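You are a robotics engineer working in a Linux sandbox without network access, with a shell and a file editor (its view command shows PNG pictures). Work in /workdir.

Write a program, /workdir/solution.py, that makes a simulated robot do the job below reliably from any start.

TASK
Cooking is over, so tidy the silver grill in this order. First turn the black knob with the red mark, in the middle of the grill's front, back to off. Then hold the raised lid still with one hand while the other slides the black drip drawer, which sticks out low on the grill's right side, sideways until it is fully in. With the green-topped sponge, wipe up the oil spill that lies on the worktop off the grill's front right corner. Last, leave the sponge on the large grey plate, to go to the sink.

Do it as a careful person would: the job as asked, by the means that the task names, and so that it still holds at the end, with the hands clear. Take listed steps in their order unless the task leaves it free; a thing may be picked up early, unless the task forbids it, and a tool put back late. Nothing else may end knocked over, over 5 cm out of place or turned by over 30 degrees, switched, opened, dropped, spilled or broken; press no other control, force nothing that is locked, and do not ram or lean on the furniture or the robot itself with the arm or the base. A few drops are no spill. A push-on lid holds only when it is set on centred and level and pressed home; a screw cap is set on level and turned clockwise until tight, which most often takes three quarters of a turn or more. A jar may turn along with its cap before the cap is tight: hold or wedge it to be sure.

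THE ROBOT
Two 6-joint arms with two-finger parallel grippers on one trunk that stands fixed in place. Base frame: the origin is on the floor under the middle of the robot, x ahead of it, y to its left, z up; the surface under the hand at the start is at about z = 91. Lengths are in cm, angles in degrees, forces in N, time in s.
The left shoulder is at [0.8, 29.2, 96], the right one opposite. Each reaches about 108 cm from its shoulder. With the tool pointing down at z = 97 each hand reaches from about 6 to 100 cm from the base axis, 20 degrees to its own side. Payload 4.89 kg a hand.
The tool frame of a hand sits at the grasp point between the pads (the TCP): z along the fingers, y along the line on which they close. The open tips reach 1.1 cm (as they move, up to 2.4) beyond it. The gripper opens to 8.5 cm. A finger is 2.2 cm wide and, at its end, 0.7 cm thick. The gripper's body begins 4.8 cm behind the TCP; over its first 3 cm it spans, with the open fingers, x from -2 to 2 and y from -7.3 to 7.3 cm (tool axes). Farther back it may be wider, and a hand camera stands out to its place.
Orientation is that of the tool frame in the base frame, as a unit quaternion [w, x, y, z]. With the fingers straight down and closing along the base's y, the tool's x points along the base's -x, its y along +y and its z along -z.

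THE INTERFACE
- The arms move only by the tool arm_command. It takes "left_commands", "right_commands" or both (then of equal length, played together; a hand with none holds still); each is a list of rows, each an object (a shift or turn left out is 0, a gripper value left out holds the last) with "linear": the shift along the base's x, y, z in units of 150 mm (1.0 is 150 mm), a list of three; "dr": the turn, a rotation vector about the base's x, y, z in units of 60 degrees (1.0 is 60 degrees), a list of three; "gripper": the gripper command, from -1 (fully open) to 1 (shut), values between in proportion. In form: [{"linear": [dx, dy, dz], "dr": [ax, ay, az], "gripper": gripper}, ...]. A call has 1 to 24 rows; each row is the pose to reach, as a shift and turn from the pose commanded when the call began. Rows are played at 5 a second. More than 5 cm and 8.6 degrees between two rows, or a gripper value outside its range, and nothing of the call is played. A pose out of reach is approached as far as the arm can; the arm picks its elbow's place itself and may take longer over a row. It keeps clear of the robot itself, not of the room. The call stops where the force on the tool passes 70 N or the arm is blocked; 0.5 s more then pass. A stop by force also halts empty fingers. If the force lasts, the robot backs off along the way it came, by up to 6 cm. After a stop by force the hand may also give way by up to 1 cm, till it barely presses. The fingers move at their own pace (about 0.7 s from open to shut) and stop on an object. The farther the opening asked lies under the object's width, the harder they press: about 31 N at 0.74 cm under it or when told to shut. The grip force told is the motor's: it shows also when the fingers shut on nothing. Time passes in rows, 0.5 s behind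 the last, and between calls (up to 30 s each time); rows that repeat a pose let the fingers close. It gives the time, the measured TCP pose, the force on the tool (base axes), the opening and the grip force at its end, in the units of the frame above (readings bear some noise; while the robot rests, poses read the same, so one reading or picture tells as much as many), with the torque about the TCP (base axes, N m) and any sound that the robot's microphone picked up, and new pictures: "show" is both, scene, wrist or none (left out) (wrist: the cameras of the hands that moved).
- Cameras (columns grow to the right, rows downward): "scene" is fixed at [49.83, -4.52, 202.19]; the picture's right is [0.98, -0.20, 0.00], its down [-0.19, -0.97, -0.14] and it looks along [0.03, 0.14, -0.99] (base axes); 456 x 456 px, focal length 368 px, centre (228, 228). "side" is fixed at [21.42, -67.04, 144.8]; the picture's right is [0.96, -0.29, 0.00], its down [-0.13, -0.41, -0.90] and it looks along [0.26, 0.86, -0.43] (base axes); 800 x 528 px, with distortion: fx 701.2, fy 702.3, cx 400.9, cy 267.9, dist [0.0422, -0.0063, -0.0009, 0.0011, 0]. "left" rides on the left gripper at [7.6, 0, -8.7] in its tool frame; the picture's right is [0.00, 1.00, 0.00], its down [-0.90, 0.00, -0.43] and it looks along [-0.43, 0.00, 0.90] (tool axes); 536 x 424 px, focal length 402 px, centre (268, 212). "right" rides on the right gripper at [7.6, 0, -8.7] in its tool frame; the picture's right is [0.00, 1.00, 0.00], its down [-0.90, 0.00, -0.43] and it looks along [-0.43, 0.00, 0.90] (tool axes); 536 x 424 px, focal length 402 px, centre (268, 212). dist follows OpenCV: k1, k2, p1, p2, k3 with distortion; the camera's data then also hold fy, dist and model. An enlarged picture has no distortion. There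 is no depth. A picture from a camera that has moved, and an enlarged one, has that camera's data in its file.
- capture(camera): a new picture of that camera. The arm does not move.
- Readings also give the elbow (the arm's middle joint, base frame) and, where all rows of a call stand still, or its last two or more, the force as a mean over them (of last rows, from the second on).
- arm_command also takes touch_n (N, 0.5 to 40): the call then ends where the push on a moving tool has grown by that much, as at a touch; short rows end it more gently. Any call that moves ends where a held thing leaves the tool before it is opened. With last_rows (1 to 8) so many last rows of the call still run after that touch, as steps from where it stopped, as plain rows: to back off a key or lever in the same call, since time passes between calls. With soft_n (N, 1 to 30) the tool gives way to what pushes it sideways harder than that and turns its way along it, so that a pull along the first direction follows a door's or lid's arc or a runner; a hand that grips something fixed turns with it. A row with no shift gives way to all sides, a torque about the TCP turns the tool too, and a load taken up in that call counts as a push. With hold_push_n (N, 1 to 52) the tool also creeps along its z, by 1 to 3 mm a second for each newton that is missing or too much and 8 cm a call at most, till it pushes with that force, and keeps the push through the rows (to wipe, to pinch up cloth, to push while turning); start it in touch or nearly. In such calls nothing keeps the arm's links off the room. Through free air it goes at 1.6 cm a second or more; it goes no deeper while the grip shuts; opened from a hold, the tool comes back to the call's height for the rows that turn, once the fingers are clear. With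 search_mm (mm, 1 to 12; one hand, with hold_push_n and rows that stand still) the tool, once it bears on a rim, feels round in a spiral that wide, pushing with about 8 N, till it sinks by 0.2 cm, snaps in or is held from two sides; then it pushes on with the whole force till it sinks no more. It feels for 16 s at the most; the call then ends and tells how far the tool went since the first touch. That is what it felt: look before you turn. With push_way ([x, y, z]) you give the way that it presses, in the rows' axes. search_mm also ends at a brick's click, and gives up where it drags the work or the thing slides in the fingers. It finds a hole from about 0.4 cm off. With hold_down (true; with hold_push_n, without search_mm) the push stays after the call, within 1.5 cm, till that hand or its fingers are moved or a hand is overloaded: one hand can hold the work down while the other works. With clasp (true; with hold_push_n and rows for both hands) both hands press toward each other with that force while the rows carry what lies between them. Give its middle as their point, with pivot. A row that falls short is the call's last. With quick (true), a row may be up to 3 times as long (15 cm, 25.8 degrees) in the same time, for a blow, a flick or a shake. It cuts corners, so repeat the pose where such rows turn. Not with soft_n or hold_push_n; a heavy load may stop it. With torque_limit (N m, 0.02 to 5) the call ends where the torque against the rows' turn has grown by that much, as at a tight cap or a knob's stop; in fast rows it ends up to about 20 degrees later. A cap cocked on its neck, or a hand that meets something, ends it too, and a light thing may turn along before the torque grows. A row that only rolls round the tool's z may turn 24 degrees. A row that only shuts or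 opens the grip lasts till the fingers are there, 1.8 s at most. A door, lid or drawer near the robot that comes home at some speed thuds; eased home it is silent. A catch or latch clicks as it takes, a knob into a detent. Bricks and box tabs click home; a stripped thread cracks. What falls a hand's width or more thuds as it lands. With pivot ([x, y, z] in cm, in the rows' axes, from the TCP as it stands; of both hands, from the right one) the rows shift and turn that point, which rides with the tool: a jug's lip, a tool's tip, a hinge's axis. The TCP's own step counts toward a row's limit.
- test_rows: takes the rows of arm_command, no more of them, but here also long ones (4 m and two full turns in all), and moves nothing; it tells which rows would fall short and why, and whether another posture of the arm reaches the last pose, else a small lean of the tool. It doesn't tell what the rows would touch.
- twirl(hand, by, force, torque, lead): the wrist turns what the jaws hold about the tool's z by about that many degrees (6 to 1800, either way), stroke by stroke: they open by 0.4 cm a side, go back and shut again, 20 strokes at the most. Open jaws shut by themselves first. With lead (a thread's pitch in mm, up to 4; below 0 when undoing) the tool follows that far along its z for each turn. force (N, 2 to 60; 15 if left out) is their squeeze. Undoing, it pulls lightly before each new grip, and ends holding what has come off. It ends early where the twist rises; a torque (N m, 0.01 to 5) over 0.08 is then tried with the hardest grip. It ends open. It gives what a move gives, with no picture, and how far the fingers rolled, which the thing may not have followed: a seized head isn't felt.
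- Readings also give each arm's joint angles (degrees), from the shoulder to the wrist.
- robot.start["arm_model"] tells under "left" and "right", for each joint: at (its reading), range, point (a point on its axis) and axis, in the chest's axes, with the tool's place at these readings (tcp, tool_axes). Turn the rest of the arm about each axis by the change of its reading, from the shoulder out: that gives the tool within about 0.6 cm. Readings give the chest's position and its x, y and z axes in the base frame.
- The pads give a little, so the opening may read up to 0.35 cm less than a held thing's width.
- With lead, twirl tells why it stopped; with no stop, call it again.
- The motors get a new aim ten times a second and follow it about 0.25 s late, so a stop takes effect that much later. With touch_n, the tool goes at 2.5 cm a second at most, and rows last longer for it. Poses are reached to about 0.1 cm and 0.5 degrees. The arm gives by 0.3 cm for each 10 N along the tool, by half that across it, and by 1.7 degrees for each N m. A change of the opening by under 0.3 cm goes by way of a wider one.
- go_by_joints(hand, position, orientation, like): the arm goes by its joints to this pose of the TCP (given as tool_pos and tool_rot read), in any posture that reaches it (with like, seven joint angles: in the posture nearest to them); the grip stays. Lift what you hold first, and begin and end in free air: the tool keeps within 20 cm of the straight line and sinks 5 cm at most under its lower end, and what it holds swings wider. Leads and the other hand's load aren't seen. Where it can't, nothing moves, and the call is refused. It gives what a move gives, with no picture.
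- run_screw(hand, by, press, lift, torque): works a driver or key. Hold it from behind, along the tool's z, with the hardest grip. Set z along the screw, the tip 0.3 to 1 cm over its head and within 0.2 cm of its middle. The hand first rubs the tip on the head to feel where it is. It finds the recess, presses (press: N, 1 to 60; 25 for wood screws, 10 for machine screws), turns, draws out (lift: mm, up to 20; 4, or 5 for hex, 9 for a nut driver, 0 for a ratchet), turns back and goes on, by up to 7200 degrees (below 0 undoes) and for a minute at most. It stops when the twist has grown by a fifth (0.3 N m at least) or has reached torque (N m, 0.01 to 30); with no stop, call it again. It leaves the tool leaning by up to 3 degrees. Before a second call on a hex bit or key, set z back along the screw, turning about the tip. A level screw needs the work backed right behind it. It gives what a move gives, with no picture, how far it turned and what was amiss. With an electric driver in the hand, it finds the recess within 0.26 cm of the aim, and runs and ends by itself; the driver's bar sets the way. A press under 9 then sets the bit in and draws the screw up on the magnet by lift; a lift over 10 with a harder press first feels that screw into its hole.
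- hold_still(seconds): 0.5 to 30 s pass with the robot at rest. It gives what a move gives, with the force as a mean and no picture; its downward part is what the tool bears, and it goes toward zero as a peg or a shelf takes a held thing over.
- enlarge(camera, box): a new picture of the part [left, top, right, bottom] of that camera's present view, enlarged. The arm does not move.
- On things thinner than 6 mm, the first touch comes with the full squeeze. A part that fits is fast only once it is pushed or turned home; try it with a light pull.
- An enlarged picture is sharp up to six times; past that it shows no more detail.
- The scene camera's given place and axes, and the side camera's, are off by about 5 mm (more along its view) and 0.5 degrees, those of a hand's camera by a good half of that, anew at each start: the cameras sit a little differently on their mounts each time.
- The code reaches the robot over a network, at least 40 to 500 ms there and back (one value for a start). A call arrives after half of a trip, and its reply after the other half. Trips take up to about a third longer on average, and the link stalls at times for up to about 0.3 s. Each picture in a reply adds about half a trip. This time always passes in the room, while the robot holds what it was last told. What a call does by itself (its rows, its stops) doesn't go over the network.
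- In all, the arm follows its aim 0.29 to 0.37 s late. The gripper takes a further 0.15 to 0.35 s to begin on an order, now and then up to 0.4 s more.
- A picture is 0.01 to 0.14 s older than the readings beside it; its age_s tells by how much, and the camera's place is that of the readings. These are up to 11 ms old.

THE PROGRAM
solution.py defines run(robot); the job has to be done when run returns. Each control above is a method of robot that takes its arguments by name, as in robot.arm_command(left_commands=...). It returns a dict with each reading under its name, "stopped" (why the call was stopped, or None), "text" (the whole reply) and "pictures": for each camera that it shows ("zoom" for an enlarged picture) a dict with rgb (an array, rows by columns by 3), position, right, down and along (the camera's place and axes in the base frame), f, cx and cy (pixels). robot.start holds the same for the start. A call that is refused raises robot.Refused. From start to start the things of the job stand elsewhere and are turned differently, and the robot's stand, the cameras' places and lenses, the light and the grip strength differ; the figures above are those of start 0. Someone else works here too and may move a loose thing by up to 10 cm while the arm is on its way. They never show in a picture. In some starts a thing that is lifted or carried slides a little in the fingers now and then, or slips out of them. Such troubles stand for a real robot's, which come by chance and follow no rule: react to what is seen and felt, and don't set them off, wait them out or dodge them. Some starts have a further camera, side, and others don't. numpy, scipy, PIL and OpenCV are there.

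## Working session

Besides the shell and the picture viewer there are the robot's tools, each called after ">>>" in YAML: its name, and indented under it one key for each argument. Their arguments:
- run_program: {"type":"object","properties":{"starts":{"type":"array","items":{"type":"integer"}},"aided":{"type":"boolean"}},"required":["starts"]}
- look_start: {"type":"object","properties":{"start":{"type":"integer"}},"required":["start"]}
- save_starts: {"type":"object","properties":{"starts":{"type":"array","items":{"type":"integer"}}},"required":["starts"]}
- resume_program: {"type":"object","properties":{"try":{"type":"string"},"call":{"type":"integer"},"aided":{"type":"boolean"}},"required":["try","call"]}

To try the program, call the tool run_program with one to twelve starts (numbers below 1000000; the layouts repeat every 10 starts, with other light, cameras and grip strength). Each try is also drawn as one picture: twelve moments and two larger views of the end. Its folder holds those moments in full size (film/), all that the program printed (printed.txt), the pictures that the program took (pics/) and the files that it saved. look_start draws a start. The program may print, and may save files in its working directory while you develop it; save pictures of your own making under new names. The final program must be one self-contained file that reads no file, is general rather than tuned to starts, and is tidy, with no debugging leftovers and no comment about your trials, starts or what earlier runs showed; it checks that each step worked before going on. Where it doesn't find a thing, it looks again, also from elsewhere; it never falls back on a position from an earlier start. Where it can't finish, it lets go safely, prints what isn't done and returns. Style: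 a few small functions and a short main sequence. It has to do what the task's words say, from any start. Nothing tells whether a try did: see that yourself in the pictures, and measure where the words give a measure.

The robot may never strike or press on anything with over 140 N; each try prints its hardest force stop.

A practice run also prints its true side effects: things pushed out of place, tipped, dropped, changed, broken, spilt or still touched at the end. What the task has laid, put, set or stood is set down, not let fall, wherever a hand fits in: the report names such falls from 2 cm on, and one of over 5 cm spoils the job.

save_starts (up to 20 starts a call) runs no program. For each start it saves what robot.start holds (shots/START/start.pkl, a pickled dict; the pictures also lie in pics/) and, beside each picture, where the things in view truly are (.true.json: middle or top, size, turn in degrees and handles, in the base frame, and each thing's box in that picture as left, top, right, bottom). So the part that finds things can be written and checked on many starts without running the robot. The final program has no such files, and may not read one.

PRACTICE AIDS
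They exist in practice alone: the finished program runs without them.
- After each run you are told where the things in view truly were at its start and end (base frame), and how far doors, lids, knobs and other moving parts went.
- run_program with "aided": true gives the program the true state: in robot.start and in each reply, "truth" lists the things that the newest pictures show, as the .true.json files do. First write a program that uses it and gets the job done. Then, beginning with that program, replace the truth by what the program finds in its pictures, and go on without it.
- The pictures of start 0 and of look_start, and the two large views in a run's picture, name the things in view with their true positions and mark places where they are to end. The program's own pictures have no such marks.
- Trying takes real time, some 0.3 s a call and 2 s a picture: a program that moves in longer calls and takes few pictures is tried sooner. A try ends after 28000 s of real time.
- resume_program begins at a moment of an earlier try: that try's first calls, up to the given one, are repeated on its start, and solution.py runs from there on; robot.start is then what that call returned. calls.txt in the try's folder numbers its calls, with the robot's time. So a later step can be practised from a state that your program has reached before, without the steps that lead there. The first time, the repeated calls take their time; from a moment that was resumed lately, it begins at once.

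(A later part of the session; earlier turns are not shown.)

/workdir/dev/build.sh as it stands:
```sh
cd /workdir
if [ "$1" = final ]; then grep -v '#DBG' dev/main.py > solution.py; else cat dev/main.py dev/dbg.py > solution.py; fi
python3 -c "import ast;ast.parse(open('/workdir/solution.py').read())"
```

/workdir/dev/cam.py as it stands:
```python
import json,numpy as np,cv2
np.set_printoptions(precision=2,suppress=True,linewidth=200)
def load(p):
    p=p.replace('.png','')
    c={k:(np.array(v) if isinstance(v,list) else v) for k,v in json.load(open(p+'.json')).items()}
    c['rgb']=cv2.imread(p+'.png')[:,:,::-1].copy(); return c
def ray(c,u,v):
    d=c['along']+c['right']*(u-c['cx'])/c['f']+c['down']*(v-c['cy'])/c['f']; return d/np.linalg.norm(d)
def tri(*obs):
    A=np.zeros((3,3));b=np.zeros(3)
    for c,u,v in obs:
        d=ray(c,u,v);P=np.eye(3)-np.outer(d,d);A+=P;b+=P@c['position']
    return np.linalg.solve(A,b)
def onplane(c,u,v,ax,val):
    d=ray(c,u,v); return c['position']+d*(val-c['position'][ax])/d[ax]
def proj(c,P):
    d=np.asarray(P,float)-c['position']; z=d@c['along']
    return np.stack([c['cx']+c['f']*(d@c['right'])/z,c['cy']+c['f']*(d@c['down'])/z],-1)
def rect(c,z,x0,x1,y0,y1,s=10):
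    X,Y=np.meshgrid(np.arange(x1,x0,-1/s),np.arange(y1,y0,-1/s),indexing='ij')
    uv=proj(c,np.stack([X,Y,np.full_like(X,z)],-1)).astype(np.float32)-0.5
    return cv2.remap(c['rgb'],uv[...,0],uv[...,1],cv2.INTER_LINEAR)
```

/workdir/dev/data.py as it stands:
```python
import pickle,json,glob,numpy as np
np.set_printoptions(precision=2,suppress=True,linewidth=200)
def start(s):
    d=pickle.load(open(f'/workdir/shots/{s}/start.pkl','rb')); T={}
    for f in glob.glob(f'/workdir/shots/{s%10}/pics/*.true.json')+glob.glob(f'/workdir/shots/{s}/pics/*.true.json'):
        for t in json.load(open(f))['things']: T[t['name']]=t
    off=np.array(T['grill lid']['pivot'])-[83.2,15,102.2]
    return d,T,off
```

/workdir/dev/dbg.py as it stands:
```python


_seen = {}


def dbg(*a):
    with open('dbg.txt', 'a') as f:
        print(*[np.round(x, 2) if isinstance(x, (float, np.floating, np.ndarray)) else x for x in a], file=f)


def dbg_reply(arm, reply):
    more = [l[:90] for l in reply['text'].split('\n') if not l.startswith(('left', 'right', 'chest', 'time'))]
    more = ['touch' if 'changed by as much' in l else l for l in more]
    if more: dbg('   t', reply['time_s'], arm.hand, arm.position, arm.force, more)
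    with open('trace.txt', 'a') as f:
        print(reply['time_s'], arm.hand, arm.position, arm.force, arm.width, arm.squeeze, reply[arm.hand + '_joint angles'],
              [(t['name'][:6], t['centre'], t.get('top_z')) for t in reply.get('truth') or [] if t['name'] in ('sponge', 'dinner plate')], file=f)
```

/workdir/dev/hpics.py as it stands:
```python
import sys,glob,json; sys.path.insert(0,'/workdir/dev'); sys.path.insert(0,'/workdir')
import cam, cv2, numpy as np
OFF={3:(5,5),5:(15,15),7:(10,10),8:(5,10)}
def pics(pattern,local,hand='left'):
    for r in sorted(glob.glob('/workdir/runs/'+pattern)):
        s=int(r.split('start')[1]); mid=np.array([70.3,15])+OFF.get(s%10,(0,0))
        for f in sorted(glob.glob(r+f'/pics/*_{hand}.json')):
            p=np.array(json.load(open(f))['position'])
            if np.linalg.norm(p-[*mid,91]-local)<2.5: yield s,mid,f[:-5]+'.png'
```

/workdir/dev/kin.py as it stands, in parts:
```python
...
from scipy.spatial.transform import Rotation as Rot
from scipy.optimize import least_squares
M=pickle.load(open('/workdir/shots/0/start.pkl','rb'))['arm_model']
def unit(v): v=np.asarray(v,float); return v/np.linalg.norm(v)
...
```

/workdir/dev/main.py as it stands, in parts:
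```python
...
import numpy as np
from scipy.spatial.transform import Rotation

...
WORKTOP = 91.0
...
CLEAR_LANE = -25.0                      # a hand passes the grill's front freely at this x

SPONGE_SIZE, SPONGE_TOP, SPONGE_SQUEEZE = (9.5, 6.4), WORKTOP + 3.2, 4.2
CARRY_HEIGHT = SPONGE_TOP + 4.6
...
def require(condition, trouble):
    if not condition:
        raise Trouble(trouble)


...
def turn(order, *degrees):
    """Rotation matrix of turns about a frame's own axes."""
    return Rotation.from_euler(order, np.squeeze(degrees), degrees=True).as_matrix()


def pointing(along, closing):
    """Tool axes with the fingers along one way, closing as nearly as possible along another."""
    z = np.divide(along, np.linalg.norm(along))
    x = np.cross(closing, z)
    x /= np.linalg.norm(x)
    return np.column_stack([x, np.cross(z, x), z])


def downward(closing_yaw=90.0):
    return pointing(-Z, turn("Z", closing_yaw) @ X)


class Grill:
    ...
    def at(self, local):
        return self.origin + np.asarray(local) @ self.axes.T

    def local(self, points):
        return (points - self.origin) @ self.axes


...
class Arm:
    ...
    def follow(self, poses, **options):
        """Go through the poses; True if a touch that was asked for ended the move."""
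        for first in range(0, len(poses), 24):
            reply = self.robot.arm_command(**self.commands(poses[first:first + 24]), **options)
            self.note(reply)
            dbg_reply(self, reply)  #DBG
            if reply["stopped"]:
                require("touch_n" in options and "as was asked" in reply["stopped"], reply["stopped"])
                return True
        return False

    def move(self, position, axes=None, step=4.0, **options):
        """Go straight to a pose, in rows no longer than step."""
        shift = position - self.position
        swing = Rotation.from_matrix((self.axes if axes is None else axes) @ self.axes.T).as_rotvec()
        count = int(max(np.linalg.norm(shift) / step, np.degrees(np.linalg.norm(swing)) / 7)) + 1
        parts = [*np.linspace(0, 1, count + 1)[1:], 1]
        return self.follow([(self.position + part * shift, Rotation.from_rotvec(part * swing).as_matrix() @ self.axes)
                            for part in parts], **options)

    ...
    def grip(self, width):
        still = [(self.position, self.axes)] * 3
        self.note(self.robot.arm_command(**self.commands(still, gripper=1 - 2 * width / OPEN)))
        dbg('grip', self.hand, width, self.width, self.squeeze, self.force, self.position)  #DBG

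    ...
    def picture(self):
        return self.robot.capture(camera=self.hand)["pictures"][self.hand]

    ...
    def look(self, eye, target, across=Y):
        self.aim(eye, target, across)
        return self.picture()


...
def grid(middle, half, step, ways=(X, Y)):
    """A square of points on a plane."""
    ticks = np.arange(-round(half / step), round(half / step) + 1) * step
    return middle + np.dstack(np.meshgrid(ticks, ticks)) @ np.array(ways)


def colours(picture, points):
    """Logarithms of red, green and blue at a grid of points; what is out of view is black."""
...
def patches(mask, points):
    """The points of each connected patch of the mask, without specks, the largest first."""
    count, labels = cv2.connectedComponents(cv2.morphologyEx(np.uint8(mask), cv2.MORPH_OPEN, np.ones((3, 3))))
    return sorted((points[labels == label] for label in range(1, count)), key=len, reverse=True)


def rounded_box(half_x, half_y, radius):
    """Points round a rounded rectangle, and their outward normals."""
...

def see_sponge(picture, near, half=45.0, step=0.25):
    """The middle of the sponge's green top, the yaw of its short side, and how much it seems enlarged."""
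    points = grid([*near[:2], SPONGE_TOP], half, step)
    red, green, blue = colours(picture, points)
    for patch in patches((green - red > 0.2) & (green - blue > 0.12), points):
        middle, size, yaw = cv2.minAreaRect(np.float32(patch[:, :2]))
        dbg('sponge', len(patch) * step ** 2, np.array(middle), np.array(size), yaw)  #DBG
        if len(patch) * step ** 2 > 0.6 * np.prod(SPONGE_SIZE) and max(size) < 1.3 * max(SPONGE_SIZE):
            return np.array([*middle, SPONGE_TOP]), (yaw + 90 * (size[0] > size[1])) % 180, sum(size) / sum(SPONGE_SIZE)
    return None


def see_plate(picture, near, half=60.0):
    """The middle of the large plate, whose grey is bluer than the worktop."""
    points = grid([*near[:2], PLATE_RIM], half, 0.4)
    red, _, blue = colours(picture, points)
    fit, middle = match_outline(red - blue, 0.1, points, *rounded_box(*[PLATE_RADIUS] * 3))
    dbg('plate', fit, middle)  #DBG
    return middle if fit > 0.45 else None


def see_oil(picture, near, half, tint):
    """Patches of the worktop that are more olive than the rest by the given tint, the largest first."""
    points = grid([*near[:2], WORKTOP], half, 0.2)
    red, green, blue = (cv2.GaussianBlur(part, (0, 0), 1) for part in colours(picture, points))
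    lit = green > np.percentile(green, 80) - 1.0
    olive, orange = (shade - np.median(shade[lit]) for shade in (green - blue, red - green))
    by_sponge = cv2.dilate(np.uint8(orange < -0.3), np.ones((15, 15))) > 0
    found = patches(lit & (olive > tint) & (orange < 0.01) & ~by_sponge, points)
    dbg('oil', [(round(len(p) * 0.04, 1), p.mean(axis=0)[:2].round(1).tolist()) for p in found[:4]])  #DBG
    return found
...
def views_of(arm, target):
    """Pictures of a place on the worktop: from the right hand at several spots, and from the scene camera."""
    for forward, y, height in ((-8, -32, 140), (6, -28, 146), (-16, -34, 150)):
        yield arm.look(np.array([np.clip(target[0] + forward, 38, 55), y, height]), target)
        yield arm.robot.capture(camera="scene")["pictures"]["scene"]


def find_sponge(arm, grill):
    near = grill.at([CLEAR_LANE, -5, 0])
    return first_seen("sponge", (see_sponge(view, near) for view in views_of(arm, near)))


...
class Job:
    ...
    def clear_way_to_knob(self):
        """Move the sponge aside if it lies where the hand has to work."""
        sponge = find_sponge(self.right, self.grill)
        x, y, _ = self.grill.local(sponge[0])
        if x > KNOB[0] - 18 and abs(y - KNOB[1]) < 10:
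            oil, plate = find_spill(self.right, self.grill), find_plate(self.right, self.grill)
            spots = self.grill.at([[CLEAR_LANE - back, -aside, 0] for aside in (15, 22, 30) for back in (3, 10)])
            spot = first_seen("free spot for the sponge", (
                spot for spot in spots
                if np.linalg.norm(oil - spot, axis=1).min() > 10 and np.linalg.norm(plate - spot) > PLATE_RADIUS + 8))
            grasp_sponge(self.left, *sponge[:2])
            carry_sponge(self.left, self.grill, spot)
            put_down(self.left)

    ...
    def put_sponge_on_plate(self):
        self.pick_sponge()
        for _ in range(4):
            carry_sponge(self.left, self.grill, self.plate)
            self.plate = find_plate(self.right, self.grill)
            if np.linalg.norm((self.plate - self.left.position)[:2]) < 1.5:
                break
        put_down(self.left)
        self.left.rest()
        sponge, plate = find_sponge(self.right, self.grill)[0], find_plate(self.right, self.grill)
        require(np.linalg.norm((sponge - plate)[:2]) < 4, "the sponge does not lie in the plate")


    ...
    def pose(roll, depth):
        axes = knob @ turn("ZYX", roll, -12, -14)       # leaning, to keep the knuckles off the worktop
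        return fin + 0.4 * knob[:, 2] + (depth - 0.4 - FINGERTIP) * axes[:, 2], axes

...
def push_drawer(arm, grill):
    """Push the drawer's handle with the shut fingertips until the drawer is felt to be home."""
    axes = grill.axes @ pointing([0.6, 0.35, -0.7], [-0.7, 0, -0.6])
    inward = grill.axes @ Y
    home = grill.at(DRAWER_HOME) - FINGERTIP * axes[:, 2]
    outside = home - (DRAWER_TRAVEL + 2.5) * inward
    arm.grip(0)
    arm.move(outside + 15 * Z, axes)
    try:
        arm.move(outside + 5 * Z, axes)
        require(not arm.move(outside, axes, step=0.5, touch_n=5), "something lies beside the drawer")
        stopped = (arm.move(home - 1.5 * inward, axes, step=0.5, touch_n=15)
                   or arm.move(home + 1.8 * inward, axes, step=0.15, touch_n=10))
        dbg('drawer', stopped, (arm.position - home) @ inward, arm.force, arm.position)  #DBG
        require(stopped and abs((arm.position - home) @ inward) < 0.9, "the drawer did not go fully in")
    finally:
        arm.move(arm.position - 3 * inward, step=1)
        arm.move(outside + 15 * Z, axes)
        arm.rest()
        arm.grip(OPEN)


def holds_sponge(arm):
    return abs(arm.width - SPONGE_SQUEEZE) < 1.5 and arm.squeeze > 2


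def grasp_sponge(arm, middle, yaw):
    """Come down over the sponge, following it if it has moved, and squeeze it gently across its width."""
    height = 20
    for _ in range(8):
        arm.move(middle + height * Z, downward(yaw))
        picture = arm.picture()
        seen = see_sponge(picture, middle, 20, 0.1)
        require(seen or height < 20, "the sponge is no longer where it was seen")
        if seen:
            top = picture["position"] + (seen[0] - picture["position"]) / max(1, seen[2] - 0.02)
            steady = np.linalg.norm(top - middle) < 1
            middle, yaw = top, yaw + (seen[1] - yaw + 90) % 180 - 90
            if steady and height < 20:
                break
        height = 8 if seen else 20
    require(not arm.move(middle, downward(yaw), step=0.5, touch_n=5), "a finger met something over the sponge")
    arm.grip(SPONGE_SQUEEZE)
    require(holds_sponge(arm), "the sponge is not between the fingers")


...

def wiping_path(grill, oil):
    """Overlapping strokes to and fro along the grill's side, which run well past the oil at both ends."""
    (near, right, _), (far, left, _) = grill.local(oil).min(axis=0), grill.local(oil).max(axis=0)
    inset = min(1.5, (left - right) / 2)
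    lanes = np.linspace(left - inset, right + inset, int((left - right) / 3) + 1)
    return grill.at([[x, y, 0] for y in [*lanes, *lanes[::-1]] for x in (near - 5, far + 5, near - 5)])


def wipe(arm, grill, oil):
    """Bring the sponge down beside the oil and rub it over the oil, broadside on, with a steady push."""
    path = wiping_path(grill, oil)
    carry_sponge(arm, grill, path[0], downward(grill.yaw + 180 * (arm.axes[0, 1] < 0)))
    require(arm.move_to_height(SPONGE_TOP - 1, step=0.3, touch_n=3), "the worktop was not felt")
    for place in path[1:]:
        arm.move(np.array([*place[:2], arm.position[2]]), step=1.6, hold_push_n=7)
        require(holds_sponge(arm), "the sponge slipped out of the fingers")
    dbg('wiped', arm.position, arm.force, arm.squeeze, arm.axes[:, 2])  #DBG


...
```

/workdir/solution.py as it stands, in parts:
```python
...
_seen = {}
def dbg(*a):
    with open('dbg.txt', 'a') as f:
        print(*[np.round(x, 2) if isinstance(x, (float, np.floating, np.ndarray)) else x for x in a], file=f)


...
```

```bash
cd /workdir && cp dev/main.py dev/main_v2.py && python3 - <<'E'
s=open('dev/main.py').read()
def rep(a,b):
    global s
    assert s.count(a)==1,(a,s.count(a)); s=s.replace(a,b)
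def cut(a,b,new):
    global s
    i=s.index(a); j=s.index(b,i); s=s[:i]+new+s[j:]
rep('from scipy.spatial','from scipy.optimize import least_squares\nfrom scipy.spatial')
rep('SPONGE_SIZE, SPONGE_TOP, SPONGE_SQUEEZE = (9.5, 6.4), WORKTOP + 3.2, 4.2',
    'SPONGE_PAD = (4.65, 3.15, 0.8)          # half length, half width, corner radius\nSPONGE_TOP, SPONGE_SQUEEZE = WORKTOP + 3.2, 4.2')
cut('def see_sponge(','def see_plate(','''def see_sponge(picture, near, half=45.0, step=0.25):
    """The points that the sponge's green top covers, at the height that it has on the worktop."""
    points = grid([*near[:2], SPONGE_TOP], half, step)
    red, green, blue = colours(picture, points)
    greens = patches((green - red > 0.2) & (green - blue > 0.12), points)
    dbg('sponge', [(round(len(p) * step ** 2), p.mean(axis=0)[:2].round(1).tolist()) for p in greens[:3]])  #DBG
    return next((patch for patch in greens if 25 < len(patch) * step ** 2 < 130), None)


def see_sponge_pose(picture, near):
    """From close by: the middle of the sponge's top, the yaw of its short side, and its lean as a rotation."""
    patch, eye = see_sponge(picture, near, 20, 0.1), np.array(picture["position"])
    require(patch is not None, "the sponge is no longer where it was seen")
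    outline, ways = rounded_box(*SPONGE_PAD)[0], rounded_box(1.5, 1.5, 1.5)[1].T
    extents = (patch[:, :2] @ ways).max(axis=0)

    def misfit(pose):
        rays = pose[:3] + outline @ (turn("XY", *pose[4:]) @ downward(pose[3])).T[:2] - eye
        cast = eye + rays * (SPONGE_TOP - eye[2]) / rays[:, 2:]
        return (cast[:, :2] @ ways).max(axis=0) - extents

    limits = ([-np.inf, -np.inf, SPONGE_TOP - 1, -90, -70, -70], [np.inf, np.inf, SPONGE_TOP + 4, 270, 70, 70])
    fits = [least_squares(misfit, [*patch.mean(axis=0), yaw, 0, 0], bounds=limits) for yaw in (0, 45, 90, 135)]
    x, y, z, yaw, *lean = min(fits, key=lambda fit: fit.cost).x
    dbg('pose', np.array([x, y, z, yaw, *lean]), min(fit.cost for fit in fits))  #DBG
    share = min(1, 30 / np.hypot(*lean)) if np.hypot(*lean) > 8 else 0
    return np.array([x, y, max(SPONGE_TOP, z - 0.5)]), yaw % 180, turn("XY", *np.multiply(share, lean))


''')
rep('(see_sponge(view, near) for view in views_of(arm, near)))','(see_sponge(view, near) for view in views_of(arm, near))).mean(axis=0)')
rep('self.grill.local(sponge[0])','self.grill.local(sponge)')
s=s.replace('grasp_sponge(self.left, *sponge[:2])','grasp_sponge(self.left, sponge)')
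rep('find_sponge(self.right, self.grill)[0], find_plate','find_sponge(self.right, self.grill), find_plate')
cut('def grasp_sponge(','def wiping_path(','''def grasp_sponge(arm, near):
    """Come down over the sponge, following it if it has moved, and squeeze it gently across its width."""
    top, yaw, lean = see_sponge_pose(arm.look(near + [-12, 0, 30], near), near)
    for _ in range(5):
        aimed, axes = top, lean @ downward(yaw)
        arm.move(aimed - 8 * axes[:, 2], axes)
        top, seen_yaw, lean = see_sponge_pose(arm.picture(), aimed)
        yaw += (seen_yaw - yaw + 90) % 180 - 90
        if np.linalg.norm(top - aimed) < 1:
            break
    require(not arm.move(top, lean @ downward(yaw), step=0.5, touch_n=5), "a finger met something by the sponge")
    arm.grip(SPONGE_SQUEEZE)
    require(holds_sponge(arm), "the sponge is not between the fingers")


def carry_sponge(arm, grill, target, closing=None):
    """Carry the sponge level and low over the worktop, passing in front of the grill."""
    level = pointing(-Z, arm.axes[:, 1])
    turned = level if closing is None else pointing(-Z, closing)
    ends = grill.local(np.array([arm.position, target]))
    ends[:, 0] = np.minimum(ends[:, 0], CLEAR_LANE)
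    for place, axes in zip([arm.position, *grill.at(ends), target], (arm.axes, level, turned, turned)):
        arm.move(np.array([*place[:2], CARRY_HEIGHT]), axes, step=2.5)
        require(holds_sponge(arm), "the sponge slipped out of the fingers")


''')
rep('path[0], downward(grill.yaw + 180 * (arm.axes[0, 1] < 0)))','path[0], closing=grill.axes @ (X if arm.axes[0, 1] > 0 else -X))')
rep('''        return self.follow([(self.position + part * shift''','''        _seen['goal'] = position  #DBG
        return self.follow([(self.position + part * shift''')
open('dev/main.py','w').write(s)
E
grep -n "short" runs/015_start3/dbg.txt runs/015_start3/calls.txt | head -3; sh dev/build.sh; cat > /tmp/t.py <<'E'
import sys,time; sys.path.insert(0,'/workdir/dev')
from hpics import *
import solution as S
from data import start
L=[]; S.dbg=lambda *a:L.append(a)
for s in range(60):
    d,T,off=start(s)
    for k,c in d['pictures'].items():
        if k=='side': continue
        L.clear(); p=S.see_sponge(c,np.array([45,10,91])+off)
        e=None if p is None else np.linalg.norm(p.mean(0)[:2]-T['sponge']['centre'][:2])
        if e is None or e>2.5 or (len(L[0][1])>1 and L[0][1][1][0]>8): print(s,k,e,L)
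for r in sorted(glob.glob('/workdir/runs/015_start[0-3]')):
    for f in sorted(glob.glob(r+'/pics/*_left.json'))[:11]:
        c=cam.load(f[:-5])
        if abs(c['along'][2]+0.9)<0.01 and c['position'][2]<126:
            near=c['position']+c['along']*(c['position'][2]-94)/0.9
            t=time.time(); L.clear(); top,yaw,lean=S.see_sponge_pose(c,near); print(r[-1],f[-13:-10],L[1][1],round(L[1][2],2),top,lean[:,2],round(time.time()-t,2))
E
python3 /tmp/t.py
```

```text
0 058 [43.17  6.54 94.06  5.27 -0.48 -0.79] 0.01 [43.17  6.54 94.2 ] [0. 0. 1.] 0.07
0 060 [43.12  6.53 94.09  5.26 -0.66 -1.06] 0.01 [43.12  6.53 94.2 ] [0. 0. 1.] 0.07
0 109 [40.16 20.03 96.41  4.96 -6.17 -2.54] 0.06 [40.16 20.03 95.91] [0. 0. 1.] 0.09
0 122 [43.95 18.02 95.92  9.53 25.32 13.63] 0.01 [43.95 18.02 95.42] [ 0.24 -0.42  0.88] 0.06
0 124 [43.89 18.06 96.11  9.59 25.41 13.95] 0.03 [43.89 18.06 95.61] [ 0.24 -0.42  0.88] 0.06
1 058 [34.16  1.61 94.55 49.49 -1.39  1.91] 0.0 [34.16  1.61 94.2 ] [0. 0. 1.] 0.08
1 060 [34.1   1.66 94.46 49.51 -0.82 -1.02] 0.01 [34.1   1.66 94.2 ] [0. 0. 1.] 0.06
1 109 [41.25 15.68 96.    0.25 20.7   3.47] 0.01 [41.25 15.68 95.5 ] [ 0.06 -0.35  0.93] 0.05
1 122 [40.99 15.6  96.    2.19 21.55  3.11] 0.01 [40.99 15.6  95.5 ] [ 0.05 -0.37  0.93] 0.06
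1 124 [40.97 15.63 96.    2.14 21.19  3.5 ] 0.02 [40.97 15.63 95.5 ] [ 0.06 -0.36  0.93] 0.06
2 058 [34.44  2.17 93.46 29.23  0.35 -0.85] 0.01 [34.44  2.17 94.2 ] [0. 0. 1.] 0.06
2 060 [34.31  2.17 93.68 28.94  0.46 -0.92] 0.01 [34.31  2.17 94.2 ] [0. 0. 1.] 0.13
2 110 [ 39.02  24.29  95.24 178.65 -10.77  -2.98] 0.02 [39.02 24.29 94.74] [-0.05  0.19  0.98] 0.06
2 123 [39.05 24.27 95.1  -1.44 -9.93 -3.12] 0.01 [39.05 24.27 94.6 ] [-0.05  0.17  0.98] 0.09
2 125 [ 38.99  24.27  95.32  -1.45 -10.15  -2.61] 0.02 [38.99 24.27 94.82] [-0.05  0.18  0.98] 0.07
3 058 [ 45.31   5.53  94.06 119.81  -0.03  -0.72] 0.01 [45.31  5.53 94.2 ] [0. 0. 1.] 0.07
3 060 [ 45.2    5.45  94.18 119.97   0.6   -0.42] 0.01 [45.2   5.45 94.2 ] [0. 0. 1.] 0.06
3 109 [42.62 33.92 95.4  96.62 35.94  5.14] 0.05 [42.62 33.92 94.9 ] [ 0.07 -0.49  0.87] 0.07
3 122 [42.3  33.97 95.02 97.35 35.01  4.53] 0.05 [42.3  33.97 94.52] [ 0.07 -0.5   0.87] 0.07
3 124 [42.46 34.42 95.44 97.38 36.51  5.4 ] 0.04 [42.46 34.42 94.94] [ 0.08 -0.49  0.87] 0.06
3 126 [42.48 34.42 95.46 97.44 36.52  5.25] 0.03 [42.48 34.42 94.96] [ 0.07 -0.49  0.87] 0.06
```

```bash
cd /workdir && python3 - <<'E'
s=open('dev/main.py').read()
def rep(a,b):
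    global s
    assert s.count(a)==1,(a,s.count(a)); s=s.replace(a,b)
rep("        _seen['goal'] = position  #DBG\n","")
rep("dbg_reply(self, reply)  #DBG","dbg_reply(self, reply, poses[first:first + 24][-1][0])  #DBG")
rep('''arm.move(home - 1.5 * inward, axes, step=0.5, touch_n=15)
                   or arm.move(home + 1.8 * inward, axes, step=0.15, touch_n=10))''','''arm.move(home - 0.8 * inward, axes, step=0.5, touch_n=15)
                   or arm.move(home + 1.2 * inward, axes, step=0.06, touch_n=10))''')
rep("@ inward) < 0.9,","@ inward) < 0.6,")
open('dev/main.py','w').write(s)
s=open('dev/dbg.py').read()
rep("def dbg_reply(arm, reply):\n","def dbg_reply(arm, reply, goal):\n    if not reply['stopped'] and np.linalg.norm(goal - arm.position) > 1.5: dbg('SHORT', arm.hand, goal, arm.position, reply[arm.hand + '_joint angles'])\n")
open('dev/dbg.py','w').write(s)
E
sh dev/build.sh; cat dev/faults.py >> solution.py; cat >> solution.py <<'E'
SCEN=[('rim',(12,0)),('rim',(14.5,-45)),('rim',(9,80)),('rim',(13.8,-80)),('at',(-21.5,0,0)),('rim',(15.3,80)),('at',(-20,-5,90)),('rim',(10.5,0)),('rim',(13,0)),('off',(0,4.5,0))]
E
```

```text
(no output)
```

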